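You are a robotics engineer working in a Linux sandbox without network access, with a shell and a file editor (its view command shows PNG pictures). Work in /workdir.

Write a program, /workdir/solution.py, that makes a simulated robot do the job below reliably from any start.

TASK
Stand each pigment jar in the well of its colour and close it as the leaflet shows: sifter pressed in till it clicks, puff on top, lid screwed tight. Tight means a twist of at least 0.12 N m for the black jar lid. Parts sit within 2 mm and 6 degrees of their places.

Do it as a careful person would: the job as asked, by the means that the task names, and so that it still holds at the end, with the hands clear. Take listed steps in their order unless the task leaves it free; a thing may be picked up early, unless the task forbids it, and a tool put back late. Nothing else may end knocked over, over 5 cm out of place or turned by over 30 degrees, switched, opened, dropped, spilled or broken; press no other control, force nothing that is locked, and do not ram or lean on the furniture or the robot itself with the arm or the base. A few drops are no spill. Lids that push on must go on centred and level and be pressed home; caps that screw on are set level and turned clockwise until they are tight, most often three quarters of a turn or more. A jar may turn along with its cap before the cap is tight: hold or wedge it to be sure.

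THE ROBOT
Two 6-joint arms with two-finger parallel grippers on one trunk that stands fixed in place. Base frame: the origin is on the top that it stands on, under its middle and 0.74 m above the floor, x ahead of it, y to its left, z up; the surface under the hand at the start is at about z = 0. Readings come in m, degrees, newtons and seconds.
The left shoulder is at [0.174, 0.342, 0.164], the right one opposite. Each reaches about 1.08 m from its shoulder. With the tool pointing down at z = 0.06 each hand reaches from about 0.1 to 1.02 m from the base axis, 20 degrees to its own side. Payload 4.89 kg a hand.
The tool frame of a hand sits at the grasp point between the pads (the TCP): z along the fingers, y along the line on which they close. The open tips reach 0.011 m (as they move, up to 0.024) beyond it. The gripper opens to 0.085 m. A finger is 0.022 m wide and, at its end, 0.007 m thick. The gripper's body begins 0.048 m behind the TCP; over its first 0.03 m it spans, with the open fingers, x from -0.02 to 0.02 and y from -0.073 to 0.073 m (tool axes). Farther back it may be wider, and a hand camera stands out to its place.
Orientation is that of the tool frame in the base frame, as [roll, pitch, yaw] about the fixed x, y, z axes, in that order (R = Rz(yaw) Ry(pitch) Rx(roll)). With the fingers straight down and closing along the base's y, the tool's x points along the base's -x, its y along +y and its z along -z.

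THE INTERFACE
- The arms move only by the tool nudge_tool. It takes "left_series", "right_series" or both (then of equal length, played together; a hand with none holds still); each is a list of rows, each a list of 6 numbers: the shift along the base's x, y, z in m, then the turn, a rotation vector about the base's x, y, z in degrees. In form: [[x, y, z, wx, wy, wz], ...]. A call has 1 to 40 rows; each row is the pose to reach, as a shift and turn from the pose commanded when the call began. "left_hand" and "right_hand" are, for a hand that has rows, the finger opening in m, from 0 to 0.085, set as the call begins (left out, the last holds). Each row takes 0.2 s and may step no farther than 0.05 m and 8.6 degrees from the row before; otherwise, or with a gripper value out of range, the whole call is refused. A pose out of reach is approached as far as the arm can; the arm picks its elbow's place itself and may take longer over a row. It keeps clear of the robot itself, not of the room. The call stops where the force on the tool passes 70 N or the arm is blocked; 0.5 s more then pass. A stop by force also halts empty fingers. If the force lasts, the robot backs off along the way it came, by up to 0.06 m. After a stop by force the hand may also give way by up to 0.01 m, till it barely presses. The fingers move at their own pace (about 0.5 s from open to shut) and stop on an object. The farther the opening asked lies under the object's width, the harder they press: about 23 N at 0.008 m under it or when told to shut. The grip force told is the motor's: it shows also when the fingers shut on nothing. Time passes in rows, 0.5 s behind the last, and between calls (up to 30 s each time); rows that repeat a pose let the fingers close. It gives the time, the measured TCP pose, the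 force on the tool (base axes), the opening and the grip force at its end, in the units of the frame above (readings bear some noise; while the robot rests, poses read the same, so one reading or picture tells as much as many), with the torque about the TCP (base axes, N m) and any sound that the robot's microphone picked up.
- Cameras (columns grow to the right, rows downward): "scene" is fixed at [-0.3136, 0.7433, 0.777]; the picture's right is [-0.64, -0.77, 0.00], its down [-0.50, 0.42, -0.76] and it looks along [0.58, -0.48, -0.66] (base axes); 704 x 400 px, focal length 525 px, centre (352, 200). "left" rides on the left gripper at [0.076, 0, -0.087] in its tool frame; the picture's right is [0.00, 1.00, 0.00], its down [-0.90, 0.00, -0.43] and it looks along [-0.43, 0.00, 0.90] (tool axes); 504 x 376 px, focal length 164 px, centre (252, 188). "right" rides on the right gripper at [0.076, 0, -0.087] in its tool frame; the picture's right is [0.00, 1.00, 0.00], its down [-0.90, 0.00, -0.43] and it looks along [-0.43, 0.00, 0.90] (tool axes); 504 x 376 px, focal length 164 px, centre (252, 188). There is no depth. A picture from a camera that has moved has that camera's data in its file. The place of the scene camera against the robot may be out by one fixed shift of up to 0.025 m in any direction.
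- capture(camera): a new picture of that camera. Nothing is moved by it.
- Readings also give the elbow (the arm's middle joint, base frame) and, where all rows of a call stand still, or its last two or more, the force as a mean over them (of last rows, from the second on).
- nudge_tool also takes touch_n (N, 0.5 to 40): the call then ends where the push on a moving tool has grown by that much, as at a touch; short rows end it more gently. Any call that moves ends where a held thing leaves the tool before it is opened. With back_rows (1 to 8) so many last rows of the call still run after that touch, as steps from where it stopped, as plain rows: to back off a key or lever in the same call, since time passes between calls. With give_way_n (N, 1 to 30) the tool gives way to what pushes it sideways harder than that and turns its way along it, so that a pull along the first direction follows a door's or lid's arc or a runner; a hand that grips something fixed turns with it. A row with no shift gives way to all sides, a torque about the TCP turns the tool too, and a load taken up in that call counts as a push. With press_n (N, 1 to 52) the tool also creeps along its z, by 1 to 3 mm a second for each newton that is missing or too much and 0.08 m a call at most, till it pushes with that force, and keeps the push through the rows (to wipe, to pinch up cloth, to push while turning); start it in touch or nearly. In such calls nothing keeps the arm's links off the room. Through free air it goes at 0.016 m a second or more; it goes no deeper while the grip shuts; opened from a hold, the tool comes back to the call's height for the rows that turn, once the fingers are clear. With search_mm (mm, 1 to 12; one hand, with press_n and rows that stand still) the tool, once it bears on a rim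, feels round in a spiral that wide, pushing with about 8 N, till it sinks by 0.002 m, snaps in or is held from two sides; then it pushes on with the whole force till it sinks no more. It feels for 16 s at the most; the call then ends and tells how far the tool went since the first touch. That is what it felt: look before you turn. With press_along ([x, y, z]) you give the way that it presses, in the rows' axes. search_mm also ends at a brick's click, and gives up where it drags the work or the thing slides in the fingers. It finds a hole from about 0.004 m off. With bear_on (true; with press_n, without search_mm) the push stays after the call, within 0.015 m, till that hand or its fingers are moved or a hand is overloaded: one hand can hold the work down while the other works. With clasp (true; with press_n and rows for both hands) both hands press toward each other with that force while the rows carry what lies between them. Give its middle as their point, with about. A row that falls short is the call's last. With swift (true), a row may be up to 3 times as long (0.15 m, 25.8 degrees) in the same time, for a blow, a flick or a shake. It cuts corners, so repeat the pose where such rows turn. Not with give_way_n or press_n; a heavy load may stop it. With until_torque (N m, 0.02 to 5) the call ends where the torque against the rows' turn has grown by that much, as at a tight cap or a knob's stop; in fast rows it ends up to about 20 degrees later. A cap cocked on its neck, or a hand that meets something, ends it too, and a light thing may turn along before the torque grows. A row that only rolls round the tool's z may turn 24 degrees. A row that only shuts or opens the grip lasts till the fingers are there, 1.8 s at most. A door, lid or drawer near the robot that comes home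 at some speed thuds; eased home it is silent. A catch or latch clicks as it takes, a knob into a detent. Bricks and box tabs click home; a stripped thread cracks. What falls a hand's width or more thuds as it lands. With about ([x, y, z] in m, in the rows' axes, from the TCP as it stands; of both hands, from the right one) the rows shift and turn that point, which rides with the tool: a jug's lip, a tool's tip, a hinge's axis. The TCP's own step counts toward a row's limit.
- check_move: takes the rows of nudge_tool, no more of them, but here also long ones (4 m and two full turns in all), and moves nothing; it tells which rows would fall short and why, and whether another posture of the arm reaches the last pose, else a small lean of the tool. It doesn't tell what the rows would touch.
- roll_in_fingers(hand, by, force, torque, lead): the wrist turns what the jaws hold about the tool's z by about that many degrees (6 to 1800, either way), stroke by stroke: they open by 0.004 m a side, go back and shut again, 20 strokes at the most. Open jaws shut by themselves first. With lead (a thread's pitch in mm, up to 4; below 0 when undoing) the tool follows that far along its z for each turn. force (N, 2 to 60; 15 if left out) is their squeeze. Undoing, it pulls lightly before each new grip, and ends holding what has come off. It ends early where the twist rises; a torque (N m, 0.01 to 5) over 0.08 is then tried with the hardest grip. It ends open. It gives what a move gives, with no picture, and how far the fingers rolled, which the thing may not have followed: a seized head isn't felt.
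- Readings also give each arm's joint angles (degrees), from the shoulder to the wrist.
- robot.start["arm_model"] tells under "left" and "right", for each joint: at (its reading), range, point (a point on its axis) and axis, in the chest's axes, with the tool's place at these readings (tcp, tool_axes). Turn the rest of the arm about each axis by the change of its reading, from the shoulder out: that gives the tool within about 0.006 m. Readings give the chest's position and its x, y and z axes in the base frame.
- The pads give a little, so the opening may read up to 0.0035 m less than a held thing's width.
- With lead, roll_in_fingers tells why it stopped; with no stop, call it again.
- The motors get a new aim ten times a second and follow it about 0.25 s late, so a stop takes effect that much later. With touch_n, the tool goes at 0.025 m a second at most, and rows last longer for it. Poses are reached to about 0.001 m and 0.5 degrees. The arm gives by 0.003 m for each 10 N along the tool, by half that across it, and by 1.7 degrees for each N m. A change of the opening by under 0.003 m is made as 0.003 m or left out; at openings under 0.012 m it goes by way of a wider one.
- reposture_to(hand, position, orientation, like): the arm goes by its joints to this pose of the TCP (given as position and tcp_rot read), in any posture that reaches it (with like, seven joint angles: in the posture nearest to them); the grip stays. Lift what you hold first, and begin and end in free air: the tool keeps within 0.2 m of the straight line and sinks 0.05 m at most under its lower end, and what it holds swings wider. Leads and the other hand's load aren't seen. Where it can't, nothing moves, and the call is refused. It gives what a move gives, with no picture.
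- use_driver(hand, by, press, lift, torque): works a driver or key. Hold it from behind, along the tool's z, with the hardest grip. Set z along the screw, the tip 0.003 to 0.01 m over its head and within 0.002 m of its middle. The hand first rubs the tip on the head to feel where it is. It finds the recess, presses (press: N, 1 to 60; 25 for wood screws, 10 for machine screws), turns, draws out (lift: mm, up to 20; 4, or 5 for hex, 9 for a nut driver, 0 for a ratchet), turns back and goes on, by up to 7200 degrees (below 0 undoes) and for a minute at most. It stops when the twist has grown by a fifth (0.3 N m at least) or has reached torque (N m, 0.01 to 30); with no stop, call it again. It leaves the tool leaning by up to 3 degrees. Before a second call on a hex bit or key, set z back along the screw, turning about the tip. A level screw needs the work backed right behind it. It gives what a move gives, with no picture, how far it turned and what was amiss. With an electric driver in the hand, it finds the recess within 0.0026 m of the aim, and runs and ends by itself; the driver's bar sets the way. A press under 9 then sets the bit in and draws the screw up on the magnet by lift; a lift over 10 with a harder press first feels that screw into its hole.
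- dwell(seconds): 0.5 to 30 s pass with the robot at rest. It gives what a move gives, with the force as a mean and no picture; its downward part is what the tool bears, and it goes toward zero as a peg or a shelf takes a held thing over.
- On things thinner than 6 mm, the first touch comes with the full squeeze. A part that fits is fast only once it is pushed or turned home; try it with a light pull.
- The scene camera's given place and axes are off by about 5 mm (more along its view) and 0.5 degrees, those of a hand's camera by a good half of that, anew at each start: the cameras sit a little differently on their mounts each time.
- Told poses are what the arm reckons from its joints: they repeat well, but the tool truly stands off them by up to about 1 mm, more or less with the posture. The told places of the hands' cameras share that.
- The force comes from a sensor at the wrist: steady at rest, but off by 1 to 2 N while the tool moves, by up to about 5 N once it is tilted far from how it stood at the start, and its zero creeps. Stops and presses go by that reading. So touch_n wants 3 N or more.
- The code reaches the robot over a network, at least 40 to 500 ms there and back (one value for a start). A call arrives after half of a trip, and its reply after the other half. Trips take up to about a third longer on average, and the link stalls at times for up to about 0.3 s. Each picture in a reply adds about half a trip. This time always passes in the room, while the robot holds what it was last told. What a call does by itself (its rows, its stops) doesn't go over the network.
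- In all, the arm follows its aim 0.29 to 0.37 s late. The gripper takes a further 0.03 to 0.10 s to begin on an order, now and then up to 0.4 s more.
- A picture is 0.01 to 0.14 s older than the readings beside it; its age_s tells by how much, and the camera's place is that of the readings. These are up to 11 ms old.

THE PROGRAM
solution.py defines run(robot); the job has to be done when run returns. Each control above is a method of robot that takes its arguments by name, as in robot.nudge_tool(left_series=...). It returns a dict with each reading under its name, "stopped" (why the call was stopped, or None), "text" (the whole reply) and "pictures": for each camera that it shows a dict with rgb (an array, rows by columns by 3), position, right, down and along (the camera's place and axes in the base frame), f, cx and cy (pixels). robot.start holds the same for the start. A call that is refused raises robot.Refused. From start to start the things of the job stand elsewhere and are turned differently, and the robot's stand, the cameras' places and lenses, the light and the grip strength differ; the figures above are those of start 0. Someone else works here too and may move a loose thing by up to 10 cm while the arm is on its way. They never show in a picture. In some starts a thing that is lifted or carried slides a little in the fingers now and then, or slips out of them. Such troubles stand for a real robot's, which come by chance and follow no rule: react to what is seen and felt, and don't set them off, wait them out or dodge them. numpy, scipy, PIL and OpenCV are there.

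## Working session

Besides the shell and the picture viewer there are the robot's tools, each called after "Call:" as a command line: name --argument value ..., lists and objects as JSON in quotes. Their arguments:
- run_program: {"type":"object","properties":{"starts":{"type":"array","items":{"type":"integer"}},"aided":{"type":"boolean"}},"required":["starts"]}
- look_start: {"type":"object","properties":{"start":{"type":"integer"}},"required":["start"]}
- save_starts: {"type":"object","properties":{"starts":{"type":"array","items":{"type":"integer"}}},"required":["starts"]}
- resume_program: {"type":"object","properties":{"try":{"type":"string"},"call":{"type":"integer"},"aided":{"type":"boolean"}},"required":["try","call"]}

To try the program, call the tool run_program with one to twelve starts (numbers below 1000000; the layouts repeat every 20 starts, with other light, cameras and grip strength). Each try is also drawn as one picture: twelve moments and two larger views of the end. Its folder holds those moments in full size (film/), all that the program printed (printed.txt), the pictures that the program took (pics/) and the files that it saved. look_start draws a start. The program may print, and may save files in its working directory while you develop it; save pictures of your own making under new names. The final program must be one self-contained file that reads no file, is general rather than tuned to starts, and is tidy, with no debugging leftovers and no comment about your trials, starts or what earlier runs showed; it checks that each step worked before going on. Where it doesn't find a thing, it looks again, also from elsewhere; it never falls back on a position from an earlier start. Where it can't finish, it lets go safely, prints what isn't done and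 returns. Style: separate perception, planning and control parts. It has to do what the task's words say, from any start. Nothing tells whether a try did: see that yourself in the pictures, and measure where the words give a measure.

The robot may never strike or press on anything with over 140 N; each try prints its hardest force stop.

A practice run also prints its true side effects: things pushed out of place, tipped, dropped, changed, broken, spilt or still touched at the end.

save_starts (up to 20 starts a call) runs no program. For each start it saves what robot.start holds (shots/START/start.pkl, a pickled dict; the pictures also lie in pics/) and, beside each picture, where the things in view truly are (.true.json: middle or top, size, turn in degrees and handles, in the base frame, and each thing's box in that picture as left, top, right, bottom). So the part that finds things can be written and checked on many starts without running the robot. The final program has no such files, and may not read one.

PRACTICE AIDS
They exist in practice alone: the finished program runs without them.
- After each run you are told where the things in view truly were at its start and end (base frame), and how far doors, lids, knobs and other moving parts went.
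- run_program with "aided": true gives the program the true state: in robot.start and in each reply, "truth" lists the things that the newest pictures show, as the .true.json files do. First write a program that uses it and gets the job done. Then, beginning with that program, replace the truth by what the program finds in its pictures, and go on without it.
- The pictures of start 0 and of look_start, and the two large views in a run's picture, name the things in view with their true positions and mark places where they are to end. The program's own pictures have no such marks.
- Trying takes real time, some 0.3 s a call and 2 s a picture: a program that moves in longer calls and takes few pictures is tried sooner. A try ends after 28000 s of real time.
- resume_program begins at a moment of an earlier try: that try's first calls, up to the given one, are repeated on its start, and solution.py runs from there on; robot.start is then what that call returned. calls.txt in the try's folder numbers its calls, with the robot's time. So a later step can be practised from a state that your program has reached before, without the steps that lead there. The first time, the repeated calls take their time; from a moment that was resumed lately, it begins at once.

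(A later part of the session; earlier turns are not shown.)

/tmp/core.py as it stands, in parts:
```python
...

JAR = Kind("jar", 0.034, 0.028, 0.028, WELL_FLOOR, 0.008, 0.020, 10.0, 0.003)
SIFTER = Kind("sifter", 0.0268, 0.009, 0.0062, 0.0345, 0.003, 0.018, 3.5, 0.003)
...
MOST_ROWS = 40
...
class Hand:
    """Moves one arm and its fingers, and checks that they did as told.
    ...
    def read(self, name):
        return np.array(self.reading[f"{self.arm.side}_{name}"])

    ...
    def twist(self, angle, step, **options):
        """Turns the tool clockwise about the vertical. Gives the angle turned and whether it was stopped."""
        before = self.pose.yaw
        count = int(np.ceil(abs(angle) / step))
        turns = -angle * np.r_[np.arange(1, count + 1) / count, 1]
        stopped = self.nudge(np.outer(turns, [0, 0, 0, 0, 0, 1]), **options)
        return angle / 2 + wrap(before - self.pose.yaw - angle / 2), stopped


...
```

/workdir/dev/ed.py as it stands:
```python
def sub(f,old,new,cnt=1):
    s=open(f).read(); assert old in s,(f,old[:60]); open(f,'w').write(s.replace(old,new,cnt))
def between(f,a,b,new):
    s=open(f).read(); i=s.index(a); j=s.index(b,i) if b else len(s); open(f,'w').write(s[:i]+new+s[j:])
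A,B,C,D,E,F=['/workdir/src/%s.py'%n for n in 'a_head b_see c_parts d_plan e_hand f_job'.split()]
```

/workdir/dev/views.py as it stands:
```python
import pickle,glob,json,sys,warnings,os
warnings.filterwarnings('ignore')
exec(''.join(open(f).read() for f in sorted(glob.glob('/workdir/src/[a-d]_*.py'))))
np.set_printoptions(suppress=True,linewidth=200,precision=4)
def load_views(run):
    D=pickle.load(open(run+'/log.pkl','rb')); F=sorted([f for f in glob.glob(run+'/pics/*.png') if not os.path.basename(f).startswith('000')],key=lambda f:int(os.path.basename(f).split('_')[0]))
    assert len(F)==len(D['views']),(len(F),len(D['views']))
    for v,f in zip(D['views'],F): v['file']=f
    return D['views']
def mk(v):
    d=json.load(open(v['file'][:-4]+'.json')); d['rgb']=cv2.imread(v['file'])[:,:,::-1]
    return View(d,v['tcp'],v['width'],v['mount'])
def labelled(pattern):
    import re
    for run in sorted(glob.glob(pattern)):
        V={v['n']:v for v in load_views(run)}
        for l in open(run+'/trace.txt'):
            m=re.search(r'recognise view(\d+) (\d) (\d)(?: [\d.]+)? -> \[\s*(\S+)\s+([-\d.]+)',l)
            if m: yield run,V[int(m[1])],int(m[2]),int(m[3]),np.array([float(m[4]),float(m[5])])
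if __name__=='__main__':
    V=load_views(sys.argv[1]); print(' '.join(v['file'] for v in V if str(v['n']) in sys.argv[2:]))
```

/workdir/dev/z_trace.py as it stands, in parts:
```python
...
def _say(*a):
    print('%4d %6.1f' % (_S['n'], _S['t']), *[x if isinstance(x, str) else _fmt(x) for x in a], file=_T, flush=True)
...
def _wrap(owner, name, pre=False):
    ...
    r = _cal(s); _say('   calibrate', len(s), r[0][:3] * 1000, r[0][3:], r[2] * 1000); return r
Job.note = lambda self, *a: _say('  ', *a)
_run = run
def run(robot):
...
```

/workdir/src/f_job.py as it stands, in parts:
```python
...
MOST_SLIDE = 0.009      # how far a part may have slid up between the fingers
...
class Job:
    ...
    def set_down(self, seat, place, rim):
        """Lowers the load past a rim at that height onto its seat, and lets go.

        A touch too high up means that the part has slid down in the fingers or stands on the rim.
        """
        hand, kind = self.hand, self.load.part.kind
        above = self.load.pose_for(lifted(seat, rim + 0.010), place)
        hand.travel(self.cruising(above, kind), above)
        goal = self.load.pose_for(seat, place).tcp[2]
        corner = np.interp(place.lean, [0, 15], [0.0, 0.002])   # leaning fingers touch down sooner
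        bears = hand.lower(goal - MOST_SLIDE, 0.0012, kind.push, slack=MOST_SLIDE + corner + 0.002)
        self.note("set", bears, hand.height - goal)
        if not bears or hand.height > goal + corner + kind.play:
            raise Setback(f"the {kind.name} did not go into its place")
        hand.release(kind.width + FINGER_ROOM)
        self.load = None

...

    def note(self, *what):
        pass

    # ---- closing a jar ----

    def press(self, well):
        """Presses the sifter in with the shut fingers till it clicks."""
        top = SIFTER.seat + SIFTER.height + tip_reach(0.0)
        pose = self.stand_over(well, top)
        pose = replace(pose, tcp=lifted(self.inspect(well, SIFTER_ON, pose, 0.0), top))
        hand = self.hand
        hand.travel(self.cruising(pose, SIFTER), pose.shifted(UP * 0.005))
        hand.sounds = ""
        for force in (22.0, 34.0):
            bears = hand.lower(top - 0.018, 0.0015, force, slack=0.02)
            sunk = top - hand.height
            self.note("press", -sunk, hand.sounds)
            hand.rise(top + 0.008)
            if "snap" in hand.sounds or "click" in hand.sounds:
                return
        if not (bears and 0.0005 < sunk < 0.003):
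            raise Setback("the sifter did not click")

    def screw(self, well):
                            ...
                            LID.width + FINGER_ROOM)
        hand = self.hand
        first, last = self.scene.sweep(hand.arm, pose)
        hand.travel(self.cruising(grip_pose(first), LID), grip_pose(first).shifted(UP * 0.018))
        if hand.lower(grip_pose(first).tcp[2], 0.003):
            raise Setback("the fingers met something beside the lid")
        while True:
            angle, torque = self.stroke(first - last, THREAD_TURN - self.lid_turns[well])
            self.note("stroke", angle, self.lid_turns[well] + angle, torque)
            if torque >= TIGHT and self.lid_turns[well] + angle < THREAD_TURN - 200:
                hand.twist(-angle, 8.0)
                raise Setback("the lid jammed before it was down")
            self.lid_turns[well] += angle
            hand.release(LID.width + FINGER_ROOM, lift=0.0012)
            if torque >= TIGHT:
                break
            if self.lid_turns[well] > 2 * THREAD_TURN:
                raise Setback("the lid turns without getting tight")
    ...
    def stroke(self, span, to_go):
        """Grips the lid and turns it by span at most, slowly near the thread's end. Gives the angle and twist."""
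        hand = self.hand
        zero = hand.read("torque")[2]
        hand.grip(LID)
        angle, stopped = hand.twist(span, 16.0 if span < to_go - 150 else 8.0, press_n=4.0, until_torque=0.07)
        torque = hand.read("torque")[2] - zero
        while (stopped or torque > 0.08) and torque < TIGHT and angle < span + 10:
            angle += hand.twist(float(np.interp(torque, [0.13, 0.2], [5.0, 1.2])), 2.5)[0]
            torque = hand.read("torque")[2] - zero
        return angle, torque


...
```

View /workdir/runs/019_start113/film.png

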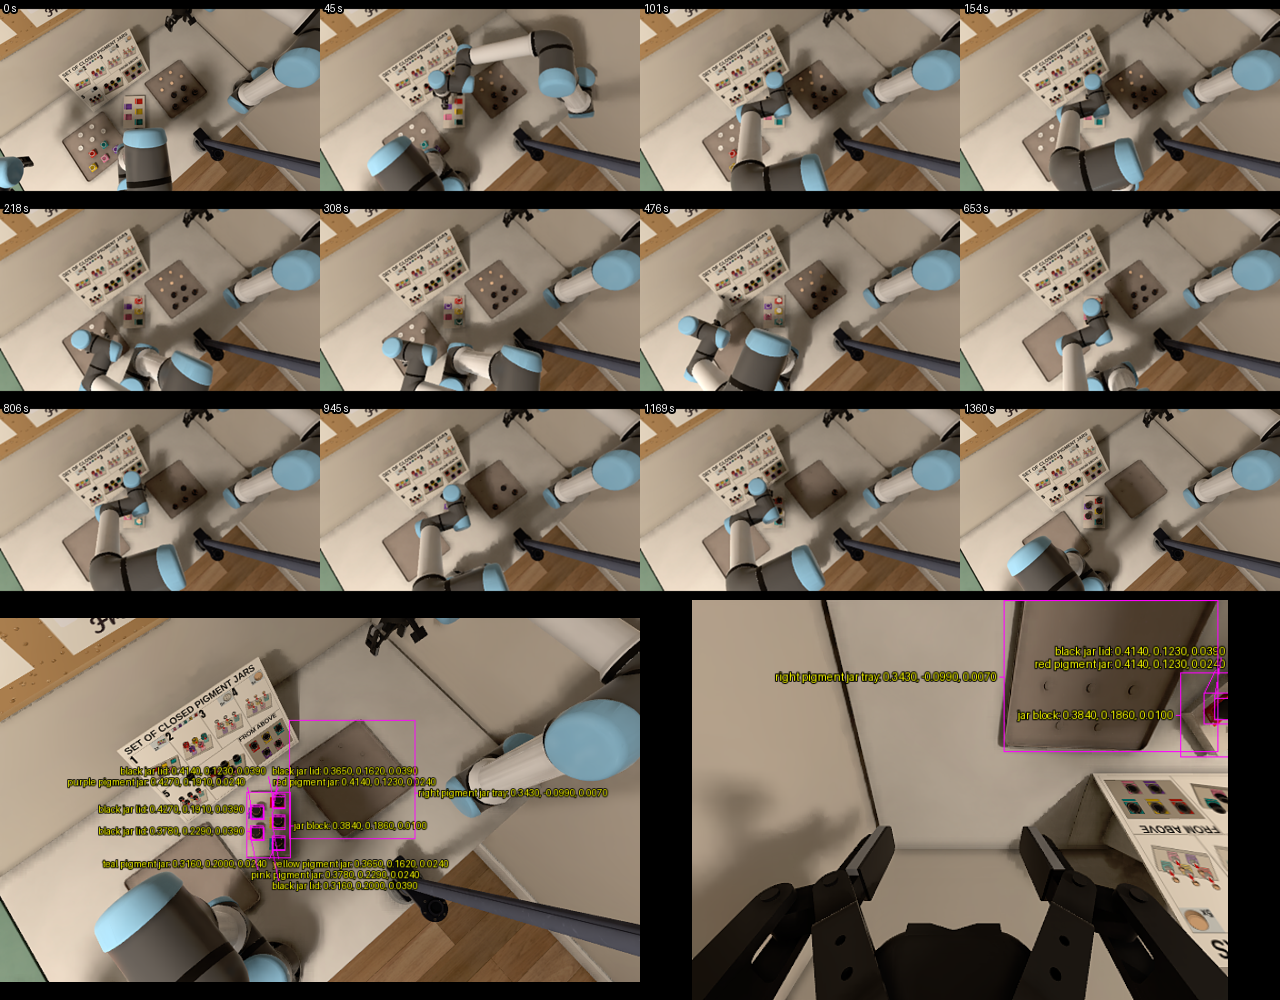

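```bash
cd /workdir && cat > /tmp/e.py <<'EOF'
exec(open('/workdir/dev/ed.py').read())
sub(F,'''        angle, stopped = hand.twist(span, 16.0 if span < to_go - 150 else 8.0, press_n=4.0, until_torque=0.07)
''','''        angle, stopped = 0.0, False
        for end, step in ((min(span, to_go - 40), 16.0), (min(span, max(to_go, 0) + 60), 3.0)):
            if not stopped and end > angle + 3:
                turn, stopped = hand.twist(end - angle, step, press_n=4.0, until_torque=0.07)
                angle += turn
''')
sub(E,'count = int(np.ceil(abs(angle) / step))','count = int(np.clip(np.ceil(abs(angle) / step), 1, MOST_ROWS - 1))')
sub(A,'0.008, 0.020, 10.0, 0.003)','0.008, 0.020, 10.0, 0.004)')
sub(F,'''        self.note("set", bears, hand.height - goal)\n''','')
sub(F,'''            self.note("press", -sunk, hand.sounds)\n''','')
sub(F,'''            self.note("stroke", angle, self.lid_turns[well] + angle, torque)\n''','')
sub(F,'''    def note(self, *what):
        pass

''','')
sub('/workdir/dev/z_trace.py',"Job.note = lambda self, *a: _say('  ', *a)\n","""_wrap(Job, 'stroke')
_lower = Hand.lower
def _lower2(self, height, step, *a, **k):
    r = _lower(self, height, step, *a, **k)
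    if step == 0.0012: _say('  ', 'set', r, self.height - height - MOST_SLIDE)
    return r
Hand.lower = _lower2
""")
EOF
python /tmp/e.py && dev/build.sh && awk 'length>120' /tmp/core.py; cat src/f_job.py | sed -n 1,60p
```

```text
1314 /tmp/core.py
# ======================================================================================
# The job
# ======================================================================================

EMPTY, JAR_IN, SIFTER_ON, SIFTER_IN, PUFF_ON, LID_ON, LID_TIGHT = range(7)
STEP_NAMES = ("not in its well", "no sifter", "sifter not pressed in", "no puff", "no lid", "lid not tight")
STACK_TOPS = (0.032, 0.038, 0.0435, 0.0435, 0.047, 0.056, 0.056)
BROUGHT = {JAR_IN: JAR, SIFTER_ON: SIFTER, PUFF_ON: PUFF, LID_ON: LID}
TOPMOST = {JAR_IN: (JAR, JAR.seat), SIFTER_ON: (SIFTER, SIFTER.seat), SIFTER_IN: (SIFTER, SIFTER_HOME),
           LID_ON: (LID, LID.seat), LID_TIGHT: (LID, LID_HOME)}
PASSES = ((JAR_IN,), (SIFTER_ON, SIFTER_IN), (PUFF_ON,), (LID_ON, LID_TIGHT))
ATTEMPTS = 8
IN_PLACE = 0.0025       # how far off its axis a seated part may seem
MOST_SLIDE = 0.009      # how far a part may have slid up between the fingers
TIGHT = 0.24            # N m, twice what is asked for
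THREAD_TURN = 1070.0    # from a lid that rests on the neck to one that is down


@dataclass
class Load:
    """A part in the fingers: its foot in the tool's frame, and the pose that it was taken in."""
    part: Part
    offset: np.ndarray
    taken: Pose

    def pose_for(self, foot, like):
        return replace(like, tcp=foot - like.axes @ self.offset)


class Job:
    def __init__(self, robot):
        self.hands = [Hand(robot, side) for side in ("right", "left")]
        self.hand = None
        self.load = None
        self.scene = Scene()
        self.searches = 0
        self.in_doubt = False     # whether the well at hand may be otherwise than last seen
        self.failed_grasps = []
        self.failed_stances = []
        self.lid_turns = [0.0] * len(WELLS)
        self.reasons = {}

    # ---- the order of work ----

    def run(self):
        self.get_ready()
        for stages in (*PASSES, sum(PASSES, ())):   # the last pass takes up what is left undone
            for well, stage in product(range(len(WELLS)), stages):
                if self.scene.progress[well] == stage - 1:
                    self.advance(well, stage)

    def advance(self, well, stage):
        """Brings a well to the next stage, trying again after a setback."""
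        step = {SIFTER_IN: self.press, LID_TIGHT: self.screw}.get(stage, self.bring)
        self.failed_grasps, self.failed_stances = [], []
        self.in_doubt = well in self.reasons
        for _ in range(ATTEMPTS):
            try:
                if not (self.in_doubt and self.take_stock(well, stage)):
                    step(well)
```

Call:
run_program --starts '[118,119,121,123,125,128]' --aided true

```text
start 118: the program ran to its end; ended at 1434 s after 720 calls; force stops 0; side effects: none; picture: runs/020_start118/film.png
truly, at the start (base frame, m): jar block middle [0.258, 0.189, 0.01], turned 162.0 degrees; red pigment jar middle [0.31, 0.494, 0.018], turned -92.0 degrees; sponge puff middle [0.402, -0.049, 0.012], turned -89.0 degrees; yellow pigment jar middle [0.249, 0.533, 0.018], turned -92.0 degrees; sponge puff middle [0.403, -0.124, 0.012], turned -89.0 degrees; teal pigment jar middle [0.308, 0.419, 0.018], turned -92.0 degrees; sponge puff middle [0.404, -0.199, 0.012], turned -89.0 degrees; purple pigment jar middle [0.245, 0.383, 0.018], turned -92.0 degrees; sponge puff middle [0.464, -0.086, 0.012], turned -89.0 degrees; pink pigment jar middle [0.247, 0.458, 0.018], turned -92.0 degrees; sponge puff middle [0.465, -0.161, 0.012], turned -89.0 degrees; white sifter middle [0.379, 0.529, 0.009], turned -92.0 degrees; black jar lid middle [0.272, -0.05, 0.015], turned -89.0 degrees; white sifter middle [0.377, 0.454, 0.009], turned -92.0 degrees; black jar lid middle [0.273, -0.125, 0.015], turned -89.0 degrees; white sifter middle [0.375, 0.379, 0.009], turned -92.0 degrees
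truly, at the end (base frame, m): jar block middle [0.258, 0.189, 0.01], turned 162.0 degrees; red pigment jar middle [0.307, 0.14, 0.024], turned 160.0 degrees; yellow pigment jar middle [0.248, 0.159, 0.024], turned -110.0 degrees; teal pigment jar middle [0.189, 0.178, 0.024], turned -110.0 degrees; purple pigment jar middle [0.297, 0.209, 0.024], turned -110.0 degrees; pink pigment jar middle [0.238, 0.228, 0.024], turned -110.0 degrees; black jar lid middle [0.307, 0.14, 0.039], turned -77.0 degrees; black jar lid middle [0.189, 0.178, 0.039], turned -62.0 degrees; black jar lid middle [0.238, 0.228, 0.039], turned -47.0 degrees; black jar lid middle [0.248, 0.159, 0.039], turned -76.0 degrees; black jar lid middle [0.297, 0.209, 0.039], turned -46.0 degrees; right pigment jar tray middle [0.365, -0.124, 0.007], turned -89.0 degrees
All five jars stand in their wells, closed tight.
calls 720 pics 115 robot s 1434 cpu 55 setbacks 0

start 119: the program ran to its end; ended at 1344 s after 725 calls; force stops 0; side effects: none; picture: runs/020_start119/film.png
truly, at the start (base frame, m): jar block middle [0.288, 0.1, 0.01], turned -159.0 degrees; red pigment jar middle [0.314, 0.399, 0.018], turned -87.0 degrees; sponge puff middle [0.384, -0.126, 0.012], turned -94.0 degrees; yellow pigment jar middle [0.25, 0.433, 0.018], turned -87.0 degrees; sponge puff middle [0.379, -0.2, 0.012], turned -94.0 degrees; teal pigment jar middle [0.318, 0.324, 0.018], turned -87.0 degrees; sponge puff middle [0.373, -0.275, 0.012], turned -94.0 degrees; purple pigment jar middle [0.258, 0.284, 0.018], turned -87.0 degrees; sponge puff middle [0.443, -0.167, 0.012], turned -94.0 degrees; pink pigment jar middle [0.254, 0.359, 0.018], turned -87.0 degrees; sponge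 puff middle [0.438, -0.242, 0.012], turned -94.0 degrees; white sifter middle [0.38, 0.44, 0.009], turned -87.0 degrees; black jar lid middle [0.255, -0.116, 0.015], turned -94.0 degrees; white sifter middle [0.384, 0.365, 0.009], turned -87.0 degrees; black jar lid middle [0.249, -0.191, 0.015], turned -94.0 degrees; white sifter middle [0.387, 0.29, 0.009], turned -87.0 degrees
truly, at the end (base frame, m): jar block middle [0.288, 0.1, 0.01], turned -159.0 degrees; red pigment jar middle [0.357, 0.093, 0.024], turned -161.0 degrees; sponge puff middle [0.357, 0.093, 0.043], turned -89.0 degrees; yellow pigment jar middle [0.299, 0.071, 0.024], turned -161.0 degrees; sponge puff middle [0.241, 0.049, 0.043], turned -95.0 degrees; teal pigment jar middle [0.241, 0.049, 0.024], turned -161.0 degrees; purple pigment jar middle [0.306, 0.14, 0.024], turned -161.0 degrees; sponge puff middle [0.3, 0.07, 0.043], turned -24.0 degrees; pink pigment jar middle [0.248, 0.118, 0.024], turned -161.0 degrees; white sifter middle [0.248, 0.118, 0.038], turned -149.0 degrees; black jar lid middle [0.357, 0.093, 0.039], turned -82.0 degrees; white sifter middle [0.241, 0.049, 0.038], turned -135.0 degrees; black jar lid middle [0.241, 0.049, 0.039], turned -66.0 degrees; white sifter middle [0.357, 0.093, 0.038], turned -103.0 degrees; black jar lid middle [0.248, 0.118, 0.039], turned -39.0 degrees; white sifter middle [0.306, 0.14, 0.038], turned -119.0 degrees
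All five jars stand in their wells, closed tight.
calls 725 pics 117 robot s 1344 cpu 58 setbacks 1

start 121: the program ran to its end; ended at 1323 s after 717 calls; force stops 0; side effects: none; picture: runs/020_start121/film.png
truly, at the start (base frame, m): jar block middle [0.243, 0.193, 0.01], turned -176.0 degrees; red pigment jar middle [0.307, 0.511, 0.018], turned -86.0 degrees; sponge puff middle [0.389, -0.031, 0.012], turned -87.0 degrees; yellow pigment jar middle [0.243, 0.544, 0.018], turned -86.0 degrees; sponge puff middle [0.393, -0.106, 0.012], turned -87.0 degrees; teal pigment jar middle [0.312, 0.436, 0.018], turned -86.0 degrees; sponge puff middle [0.397, -0.181, 0.012], turned -87.0 degrees; purple pigment jar middle [0.253, 0.395, 0.018], turned -86.0 degrees; sponge puff middle [0.453, -0.065, 0.012], turned -87.0 degrees; pink pigment jar middle [0.248, 0.469, 0.018], turned -86.0 degrees; sponge puff middle [0.457, -0.14, 0.012], turned -87.0 degrees; white sifter middle [0.373, 0.552, 0.009], turned -86.0 degrees; black jar lid middle [0.259, -0.038, 0.015], turned -87.0 degrees; white sifter middle [0.378, 0.477, 0.009], turned -86.0 degrees; black jar lid middle [0.263, -0.113, 0.015], turned -87.0 degrees; white sifter middle [0.382, 0.403, 0.009], turned -86.0 degrees
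truly, at the end (base frame, m): jar block middle [0.243, 0.193, 0.01], turned -176.0 degrees; red pigment jar middle [0.307, 0.166, 0.024], turned -178.0 degrees; yellow pigment jar middle [0.245, 0.162, 0.024], turned -88.0 degrees; teal pigment jar middle [0.183, 0.158, 0.024], turned -88.0 degrees; purple pigment jar middle [0.272, 0.226, 0.024], turned -88.0 degrees; pink pigment jar middle [0.21, 0.222, 0.024], turned -88.0 degrees; black jar lid middle [0.307, 0.166, 0.039], turned -74.0 degrees; black jar lid middle [0.183, 0.158, 0.039], turned -59.0 degrees; black jar lid middle [0.21, 0.222, 0.039], turned -40.0 degrees; black jar lid middle [0.245, 0.162, 0.039], turned -74.0 degrees; black jar lid middle [0.272, 0.226, 0.039], turned -44.0 degrees; folded peach t-shirt middle [0.355, 1.048, 0.031], turned -89.0 degrees; folded peach t-shirt middle [0.358, 1.052, 0.01], turned -91.0 degrees; right pigment jar tray middle [0.355, -0.108, 0.007], turned -87.0 degrees
All five jars stand in their wells, closed tight.
calls 717 pics 116 robot s 1323 cpu 63 setbacks 0

start 123: the program ran to its end; ended at 1311 s after 715 calls; force stops 0; side effects: none; picture: runs/020_start123/film.png
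truly, at the start (base frame, m): jar block middle [0.261, 0.148, 0.01], turned -9.0 degrees; red pigment jar middle [0.32, 0.507, 0.018], turned -98.0 degrees; sponge puff middle [0.398, -0.023, 0.012], turned -88.0 degrees; yellow pigment jar middle [0.263, 0.553, 0.018], turned -98.0 degrees; sponge puff middle [0.401, -0.097, 0.012], turned -88.0 degrees; teal pigment jar middle [0.31, 0.433, 0.018], turned -98.0 degrees; sponge puff middle [0.405, -0.172, 0.012], turned -88.0 degrees; purple pigment jar middle [0.243, 0.404, 0.018], turned -98.0 degrees; sponge puff middle [0.462, -0.057, 0.012], turned -88.0 degrees; pink pigment jar middle [0.253, 0.478, 0.018], turned -98.0 degrees; sponge puff middle [0.465, -0.132, 0.012], turned -88.0 degrees; white sifter middle [0.392, 0.536, 0.009], turned -98.0 degrees; black jar lid middle [0.268, -0.028, 0.015], turned -88.0 degrees; white sifter middle [0.382, 0.461, 0.009], turned -98.0 degrees; black jar lid middle [0.271, -0.103, 0.015], turned -88.0 degrees; white sifter middle [0.372, 0.387, 0.009], turned -98.0 degrees
truly, at the end (base frame, m): jar block middle [0.261, 0.148, 0.01], turned -9.0 degrees; red pigment jar middle [0.205, 0.188, 0.024], turned 169.0 degrees; yellow pigment jar middle [0.266, 0.178, 0.024], turned 169.0 degrees; teal pigment jar middle [0.328, 0.168, 0.024], turned -101.0 degrees; purple pigment jar middle [0.226, 0.122, 0.024], turned -101.0 degrees; pink pigment jar middle [0.287, 0.112, 0.024], turned -101.0 degrees; black jar lid middle [0.205, 0.188, 0.039], turned -75.0 degrees; black jar lid middle [0.328, 0.168, 0.039], turned -44.0 degrees; black jar lid middle [0.287, 0.112, 0.039], turned -60.0 degrees; black jar lid middle [0.266, 0.178, 0.039], turned -75.0 degrees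; black jar lid middle [0.226, 0.122, 0.039], turned -89.0 degrees; right pigment jar tray middle [0.363, -0.099, 0.007], turned -88.0 degrees
All five jars stand in their wells, closed tight.
calls 715 pics 115 robot s 1311 cpu 66 setbacks 0

start 125: the program ran to its end; ended at 1708 s after 794 calls; force stops 0; side effects: none; picture: runs/020_start125/film.png
truly, at the start (base frame, m): jar block middle [0.263, 0.167, 0.01], turned -1.0 degrees; red pigment jar middle [0.314, 0.523, 0.018], turned -91.0 degrees; sponge puff middle [0.387, -0.039, 0.012], turned -92.0 degrees; yellow pigment jar middle [0.253, 0.561, 0.018], turned -91.0 degrees; sponge puff middle [0.384, -0.114, 0.012], turned -92.0 degrees; teal pigment jar middle [0.313, 0.448, 0.018], turned -91.0 degrees; sponge puff middle [0.381, -0.189, 0.012], turned -92.0 degrees; purple pigment jar middle [0.251, 0.411, 0.018], turned -91.0 degrees; sponge puff middle [0.447, -0.079, 0.012], turned -92.0 degrees; pink pigment jar middle [0.252, 0.486, 0.018], turned -91.0 degrees; sponge puff middle [0.444, -0.154, 0.012], turned -92.0 degrees; white sifter middle [0.383, 0.56, 0.009], turned -91.0 degrees; black jar lid middle [0.257, -0.034, 0.015], turned -92.0 degrees; white sifter middle [0.382, 0.485, 0.009], turned -91.0 degrees; black jar lid middle [0.254, -0.109, 0.015], turned -92.0 degrees; white sifter middle [0.381, 0.41, 0.009], turned -91.0 degrees
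truly, at the end (base frame, m): jar block middle [0.264, 0.167, 0.01], turned -1.0 degrees; red pigment jar middle [0.202, 0.199, 0.024], turned 177.0 degrees; yellow pigment jar middle [0.264, 0.198, 0.024], turned 177.0 degrees; teal pigment jar middle [0.326, 0.197, 0.024], turned -3.0 degrees; purple pigment jar middle [0.232, 0.136, 0.024], turned -93.0 degrees; pink pigment jar middle [0.294, 0.136, 0.024], turned -93.0 degrees; black jar lid middle [0.202, 0.199, 0.039], turned -79.0 degrees; black jar lid middle [0.326, 0.197, 0.039], turned -50.0 degrees; black jar lid middle [0.294, 0.136, 0.039], turned -64.0 degrees; black jar lid middle [0.264, 0.198, 0.039], turned -106.0 degrees; black jar lid middle [0.232, 0.136, 0.039], turned -64.0 degrees; folded peach t-shirt middle [0.355, 1.048, 0.031], turned -89.0 degrees; folded peach t-shirt middle [0.358, 1.052, 0.01], turned -91.0 degrees; right pigment jar tray middle [0.346, -0.112, 0.007], turned -92.0 degrees
All five jars stand in their wells, closed tight.
calls 794 pics 130 robot s 1708 cpu 74 setbacks 4

start 128: the program ran to its end; ended at 1220 s after 712 calls; force stops 0; side effects: none; picture: runs/020_start128/film.png
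truly, at the start (base frame, m): jar block middle [0.392, 0.159, 0.01], turned 168.0 degrees; red pigment jar middle [0.319, 0.493, 0.018], turned -91.0 degrees; sponge puff middle [0.375, -0.032, 0.012], turned -88.0 degrees; yellow pigment jar middle [0.258, 0.531, 0.018], turned -91.0 degrees; sponge puff middle [0.378, -0.107, 0.012], turned -88.0 degrees; teal pigment jar middle [0.319, 0.418, 0.018], turned -91.0 degrees; sponge puff middle [0.38, -0.182, 0.012], turned -88.0 degrees; purple pigment jar middle [0.256, 0.381, 0.018], turned -91.0 degrees; sponge puff middle [0.439, -0.068, 0.012], turned -88.0 degrees; pink pigment jar middle [0.257, 0.456, 0.018], turned -91.0 degrees; sponge puff middle [0.441, -0.143, 0.012], turned -88.0 degrees; white sifter middle [0.388, 0.529, 0.009], turned -91.0 degrees; black jar lid middle [0.246, -0.037, 0.015], turned -88.0 degrees; white sifter middle [0.387, 0.454, 0.009], turned -91.0 degrees; black jar lid middle [0.248, -0.112, 0.015], turned -88.0 degrees; white sifter middle [0.386, 0.379, 0.009], turned -91.0 degrees
truly, at the end (base frame, m): jar block middle [0.392, 0.159, 0.01], turned 168.0 degrees; red pigment jar middle [0.447, 0.116, 0.024], turned 166.0 degrees; yellow pigment jar middle [0.386, 0.129, 0.024], turned 166.0 degrees; teal pigment jar middle [0.325, 0.142, 0.024], turned -104.0 degrees; sponge puff middle [0.368, 0.197, 0.043], turned -61.0 degrees; purple pigment jar middle [0.429, 0.183, 0.024], turned -104.0 degrees; pink pigment jar middle [0.368, 0.196, 0.024], turned -104.0 degrees; white sifter middle [0.368, 0.196, 0.038], turned -152.0 degrees; black jar lid middle [0.368, 0.196, 0.039], turned -90.0 degrees; black jar lid middle [0.386, 0.129, 0.039], turned -54.0 degrees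; black jar lid middle [0.429, 0.183, 0.039], turned -45.0 degrees; black jar lid middle [0.447, 0.116, 0.039], turned -60.0 degrees; black jar lid middle [0.325, 0.142, 0.039], turned -60.0 degrees; right pigment jar tray middle [0.34, -0.109, 0.007], turned -88.0 degrees
All five jars stand in their wells, closed tight.
calls 712 pics 115 robot s 1220 cpu 60 setbacks 0
```

```bash
cd /workdir && grep SETBACK runs/020_start*/trace.txt | cut -c10-120; python - <<'EOF'
import re,glob,numpy as np
T=[]
for run in sorted(glob.glob('runs/020_start*')):
    for l in open(run+'/trace.txt'):
        m=re.search(r'stroke (\S+) (\S+) -> \[(\S+), (\S+)\]',l)
        if m and float(m[4])>=.24: T.append((float(m[4]),1070-float(m[2])+float(m[3])))
print(len(T),np.percentile(T,[0,10,50,90,100],axis=0).round(2).T)
EOF
python dev/slides.py 'runs/020_start*' | grep -v "jar.*dz [23]\.[0-4] .*" | cut -c1-260
```

```text
start119/trace.txt: 198  345.1 !! SETBACK in approach the sifter was moved
start125/trace.txt: 117  263.8 !! SETBACK in set_down the jar did not go into its place
start125/trace.txt: 146  326.2 !! SETBACK in set_down the jar did not go into its place
start125/trace.txt: 534 1112.7 !! SETBACK in approach the lid was moved
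start125/trace.txt: 546 1136.4 !! SETBACK in take the part slipped out of the fingers
30 [[2.40000e-01 2.40000e-01 3.40000e-01 4.90000e-01 5.80000e-01]
 [1.07860e+03 1.08317e+03 1.08425e+03 1.08592e+03 1.08970e+03]]
start118 take# 4 purple jar 134 dz 3.8  w34.1/42 w34.1/42 w34.1/42 [[-0.2  0.6 -0.4] t0] w34.1/42 w34.1/42@44.7 w42.9/0 w42.9/0 w42.9/0 w42.9/0
start118 take# 5 pink jar 155 dz 3.9  w34.1/42 w34.1/42 w34.1/42 [[-0.1  0.7 -0.5] t0] w34.1/42 w34.1/42@44.6 w42.9/0 w42.9/0 w42.9/0
start118 take# 14  puff 379 dz 3.9  w18.0/8 w18.0/8 w18.0/8 [[0.3 0.4 0.6] t0] w18.0/8 w18.0/9@68.8 w29.7/0 w29.7/0 w29.7/0
start119 take# 2 yellow jar 86 dz 3.7  w34.0/22 w34.0/22 w34.0/22 [[-0.5 -0.3  0.6] t0] w34.0/22 w34.0/22@45.0 w43.1/0 w43.1/0 w43.1/0 w43.1/0
start119 take# 3 teal jar 107 dz 4.0  w34.0/21 w34.0/22 w34.0/22 [[0.  0.3 4.2] t1] w34.0/22 w34.0/22@45.5 w34.0/21@45.4 w43.1/0 w43.1/0 w43.1/0 w43.1/0
start119 take# 5 pink jar 150 dz 3.9  w34.0/22 w34.0/22 w34.0/22 [[-0.5 -0.6  0.4] t0] w34.0/22 w34.0/22@45.0 w43.1/0 w43.1/0 w43.1/0
start121 take# 4 purple jar 131 dz 2.6  w34.0/41 w34.0/42 w34.0/41 [[-0.1 -0.5  0.2] t0] w34.0/40 w34.0/41@43.9 w42.8/0 w42.8/0 w42.8/0 w42.8/0
start121 take# 5 pink jar 152 dz 2.5  w34.0/41 w34.0/41 w34.0/41 [[-0.   0.2 -0.1] t0] w34.0/41 w34.0/40@44.0 w42.8/0 w42.8/0 w42.8/0
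start121 take# 15  puff 399 dz 2.7  w17.9/8 w17.9/8 w17.9/8 [[-0.3  0.4  0.1] t0] w17.9/8 w17.9/8@67.4 w17.9/8@67.4 w28.8/0 w28.8/0 w28.8/0 w28.8/0
start123 take# 4 purple jar 135 dz 3.5  w33.8/43 w33.8/44 w33.8/44 [[-0.6 -0.3  0.4] t0] w33.8/44 w33.8/44@44.4 w42.9/0 w42.9/0 w42.9/0 w42.9/0
start125 take# 3 teal jar 107 dz 4.4  w34.1/44 w34.1/44 w34.1/44 [[ 1.  -0.4  4.7] t0] w34.1/44 w34.1/44@45.5 w34.1/44@45.5 w34.1/44 w34.1/44 w34.1/44@39.0 w34.1/43@39.0 w42.8/0 w42.8/0
start125 take# 4 teal jar 136 dz 5.0  w34.1/44 w34.1/43 w34.1/44 [[-1.4 -0.9  5.7] t1] w34.1/44 w34.1/44@46.6 w34.1/44@46.6 w34.1/43 w34.1/44 w34.1/44@40.6 w34.1/44@40.6 w42.8/0 w42.8/0
start125 take# 15  puff 412 dz 2.7  w17.9/8 w17.9/9 w17.9/9 [[ 0.4 -1.6  2.8] t0] w17.9/9 w17.9/9@67.4 w17.9/8@67.4 w29.6/0 w29.6/0 w29.6/0
start125 take# 19  lid 542 dz None  w34.1/44 w34.1/6 w42.8/0 w42.8/0 w84.8/0
start128 take# 2 yellow jar 86 dz 2.9  w34.0/27 w34.0/27 w34.0/27 [[ 0.4 -0.2  0.4] t0] w34.0/27 w34.0/26@44.1 w42.9/0 w42.9/0 w42.9/0 w42.9/0
start128 take# 4 purple jar 131 dz 3.7  w34.0/26 w34.0/27 w34.0/27 [[ 0.3  0.8 -0.1] t0] w34.0/27 w34.0/27@44.4 w42.9/0 w42.9/0 w42.9/0 w42.9/0
start128 take# 5 pink jar 152 dz 3.6  w34.0/27 w34.0/27 w34.0/27 [[ 0.6  0.5 -0.1] t0] w34.0/26 w34.0/27@44.4 w42.9/0 w42.9/0 w42.9/0
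```

```bash
cd /workdir; cat dev/build.sh; wc -l src/*; cat src/e_hand.py
```

```text
#!/bin/sh
cd /workdir; cat src/[a-f]_*.py > /tmp/core.py; cp /tmp/core.py solution.py
[ "$1" = final ] || cat dev/z_trace.py >> solution.py
python -m py_compile solution.py && (python -m pyflakes /tmp/core.py 2>/dev/null; wc -l /tmp/core.py)
  123 src/a_head.py
  212 src/b_see.py
  159 src/c_parts.py
  246 src/d_plan.py
  153 src/e_hand.py
  421 src/f_job.py
 1314 total
# ======================================================================================
# Control
# ======================================================================================

MOST_ROWS = 40
STILL = np.zeros((3, 6))
ASTRAY = np.array([0.001, 0.001, 0.001, 0.8, 0.8, 0.8])   # more than the arm's usual scatter


class Setback(Exception):
    """A step did not work out; it may be tried again."""


class DeadEnd(Setback):
    """A setback that trying again at once will not mend."""


class Hand:
    """Moves one arm and its fingers, and checks that they did as told.

    Rows count from the pose last commanded, which the readings scatter around; it is kept as aim.
    """

    def __init__(self, robot, side):
        self.robot = robot
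        base = np.add(robot.start["chest position"], robot.start["arm_model"][side]["point"][0])
        self.arm = Arm(side, base[:2])
        self.reading = robot.start
        self.aim = (self.read("position"), self.rotation)
        self.aim_samples = np.ones(6)
        self.mount = np.zeros(6)
        self.hold_force = 0.0
        self.sounds = ""

    def read(self, name):
        return np.array(self.reading[f"{self.arm.side}_{name}"])

    @property
    def rotation(self):
        return Rotation.from_euler("xyz", self.read("tcp_rot"), degrees=True)

    @property
    def pose(self):
        _, across, along = self.rotation.as_matrix().T
        yaw = np.degrees(np.arctan2(across[1], across[0])) - 90
        return Pose(self.read("position"), yaw, np.degrees(np.arctan2(-along @ unit(yaw), -along[2])))

    @property
    def height(self):
        return self.read("position")[2]

    def look(self):
        picture = self.robot.capture(camera=self.arm.side)["pictures"][self.arm.side]
        return View(picture, self.read("position"), self.read("width"), self.mount)

    def rows_to(self, poses):
        turns = Rotation.from_matrix([pose.axes for pose in poses]) * self.aim[1].inv()
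        return np.c_[[pose.tcp - self.aim[0] for pose in poses], turns.as_rotvec(degrees=True)]

    def shift_aim(self, row):
        self.aim = (self.aim[0] + row[:3], Rotation.from_rotvec(row[3:], degrees=True) * self.aim[1])

    def nudge(self, rows, opening=None, **options):
        """Plays the rows. Tells whether the call was stopped."""
        options[f"{self.arm.side}_series"] = np.round(rows, 6).tolist()
        if opening is not None:
            options[f"{self.arm.side}_hand"] = opening
        try:
            self.reading = self.robot.nudge_tool(**options)
        except self.robot.Refused as refusal:
            raise Setback(f"a move was refused: {refusal}") from refusal
        self.sounds += " ".join(line for line in self.reading["text"].splitlines() if line.startswith("heard"))

        self.shift_aim(np.asarray(rows)[-1])
        off = np.r_[self.read("position") - self.aim[0], (self.rotation * self.aim[1].inv()).as_rotvec(degrees=True)]
        self.aim_samples = np.where(np.abs(off) > ASTRAY, 1, np.minimum(self.aim_samples + 1, 8))
        self.shift_aim(off / self.aim_samples)

        if self.read("grip_force") < 0.3 * self.hold_force:
            self.hold_force = 0.0
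            raise Setback("the part slipped out of the fingers")
        return bool(self.reading["stopped"])

    def legs(self, goals):
        return [self.arm.route(start, goal) for start, goal in zip([self.pose, *goals], goals)]

    def reaches(self, goals):
        """Whether the arm can pass through these poses."""
        legs = self.legs(goals)
        stride = sum(map(len, legs)) // (MOST_ROWS - len(legs)) + 1
        rows = self.rows_to([pose for leg in legs for pose in leg[::-stride][::-1]])
        try:
            answer = self.robot.check_move(**{f"{self.arm.side}_series": rows.tolist()})
        except self.robot.Refused:
            return False
        return "every row is in reach" in answer["text"]

    def miss(self, goal):
        turn = Rotation.from_matrix(goal.axes) * self.rotation.inv()
        return np.linalg.norm(goal.tcp - self.read("position")) + 0.03 * turn.magnitude()

    def travel(self, *goals, opening=None):
        """Moves through free air by way of these poses and comes to rest at the last."""
        poses = [pose for leg in self.legs(goals) for pose in leg] + [goals[-1]] * 2
        for first in range(0, len(poses), MOST_ROWS):
            stage = poses[first:first + MOST_ROWS]
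            if self.nudge(self.rows_to(stage), opening) or self.miss(stage[-1]) > 0.012:
                raise Setback(f"the {self.arm.side} arm did not get where it was sent")
        if self.miss(goals[-1]) > 0.0014:
            self.nudge(self.rows_to([goals[-1]] * 2))

    def rise(self, height):
        """Lifts the tool straight up to that height, gently at first."""
        way = height - self.aim[0][2]
        if way > 0.002:
            lifts = np.unique(np.minimum(way, np.cumsum(np.minimum(0.003 * 1.6 ** np.arange(24), 0.025))))
            self.nudge(np.outer(lifts, [0, 0, 1, 0, 0, 0]))

    def lower(self, height, step, force=3.5, slack=0.0015):
        """Sinks straight down to that height or till it touches. Tells whether it touched.

        A touch more than slack above the height is tried again, for it may have been a mere jolt.
        """
        for _ in range(3):
            start, way = self.height, height - self.aim[0][2]
            count = int(np.clip(np.ceil(-way / step), 1, MOST_ROWS - 1))
            shares = np.r_[np.arange(1, count + 1) / count, 1]
            if not self.nudge(np.outer(shares * way, [0, 0, 1, 0, 0, 0]), touch_n=force):
                return False
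            if self.height < height + slack or start - self.height < 0.0006:
                break
        return True

    def grip(self, kind):
        """Closes the fingers on a part of that kind."""
        self.nudge(np.zeros((4, 6)), kind.squeeze)
        if not -0.0026 < self.read("width") - kind.width < 0.0015 or self.read("grip_force") < 1:
            raise Setback(f"the fingers did not close on the {kind.name}")
        self.hold_force = float(self.read("grip_force"))

    def release(self, opening, lift=0.0):
        self.hold_force = 0.0
        self.nudge(STILL + [0, 0, lift, 0, 0, 0], opening)

    def twist(self, angle, step, **options):
        """Turns the tool clockwise about the vertical. Gives the angle turned and whether it was stopped."""
        before = self.pose.yaw
        count = int(np.clip(np.ceil(abs(angle) / step), 1, MOST_ROWS - 1))
        turns = -angle * np.r_[np.arange(1, count + 1) / count, 1]
        stopped = self.nudge(np.outer(turns, [0, 0, 0, 0, 0, 1]), **options)
        return angle / 2 + wrap(before - self.pose.yaw - angle / 2), stopped
```

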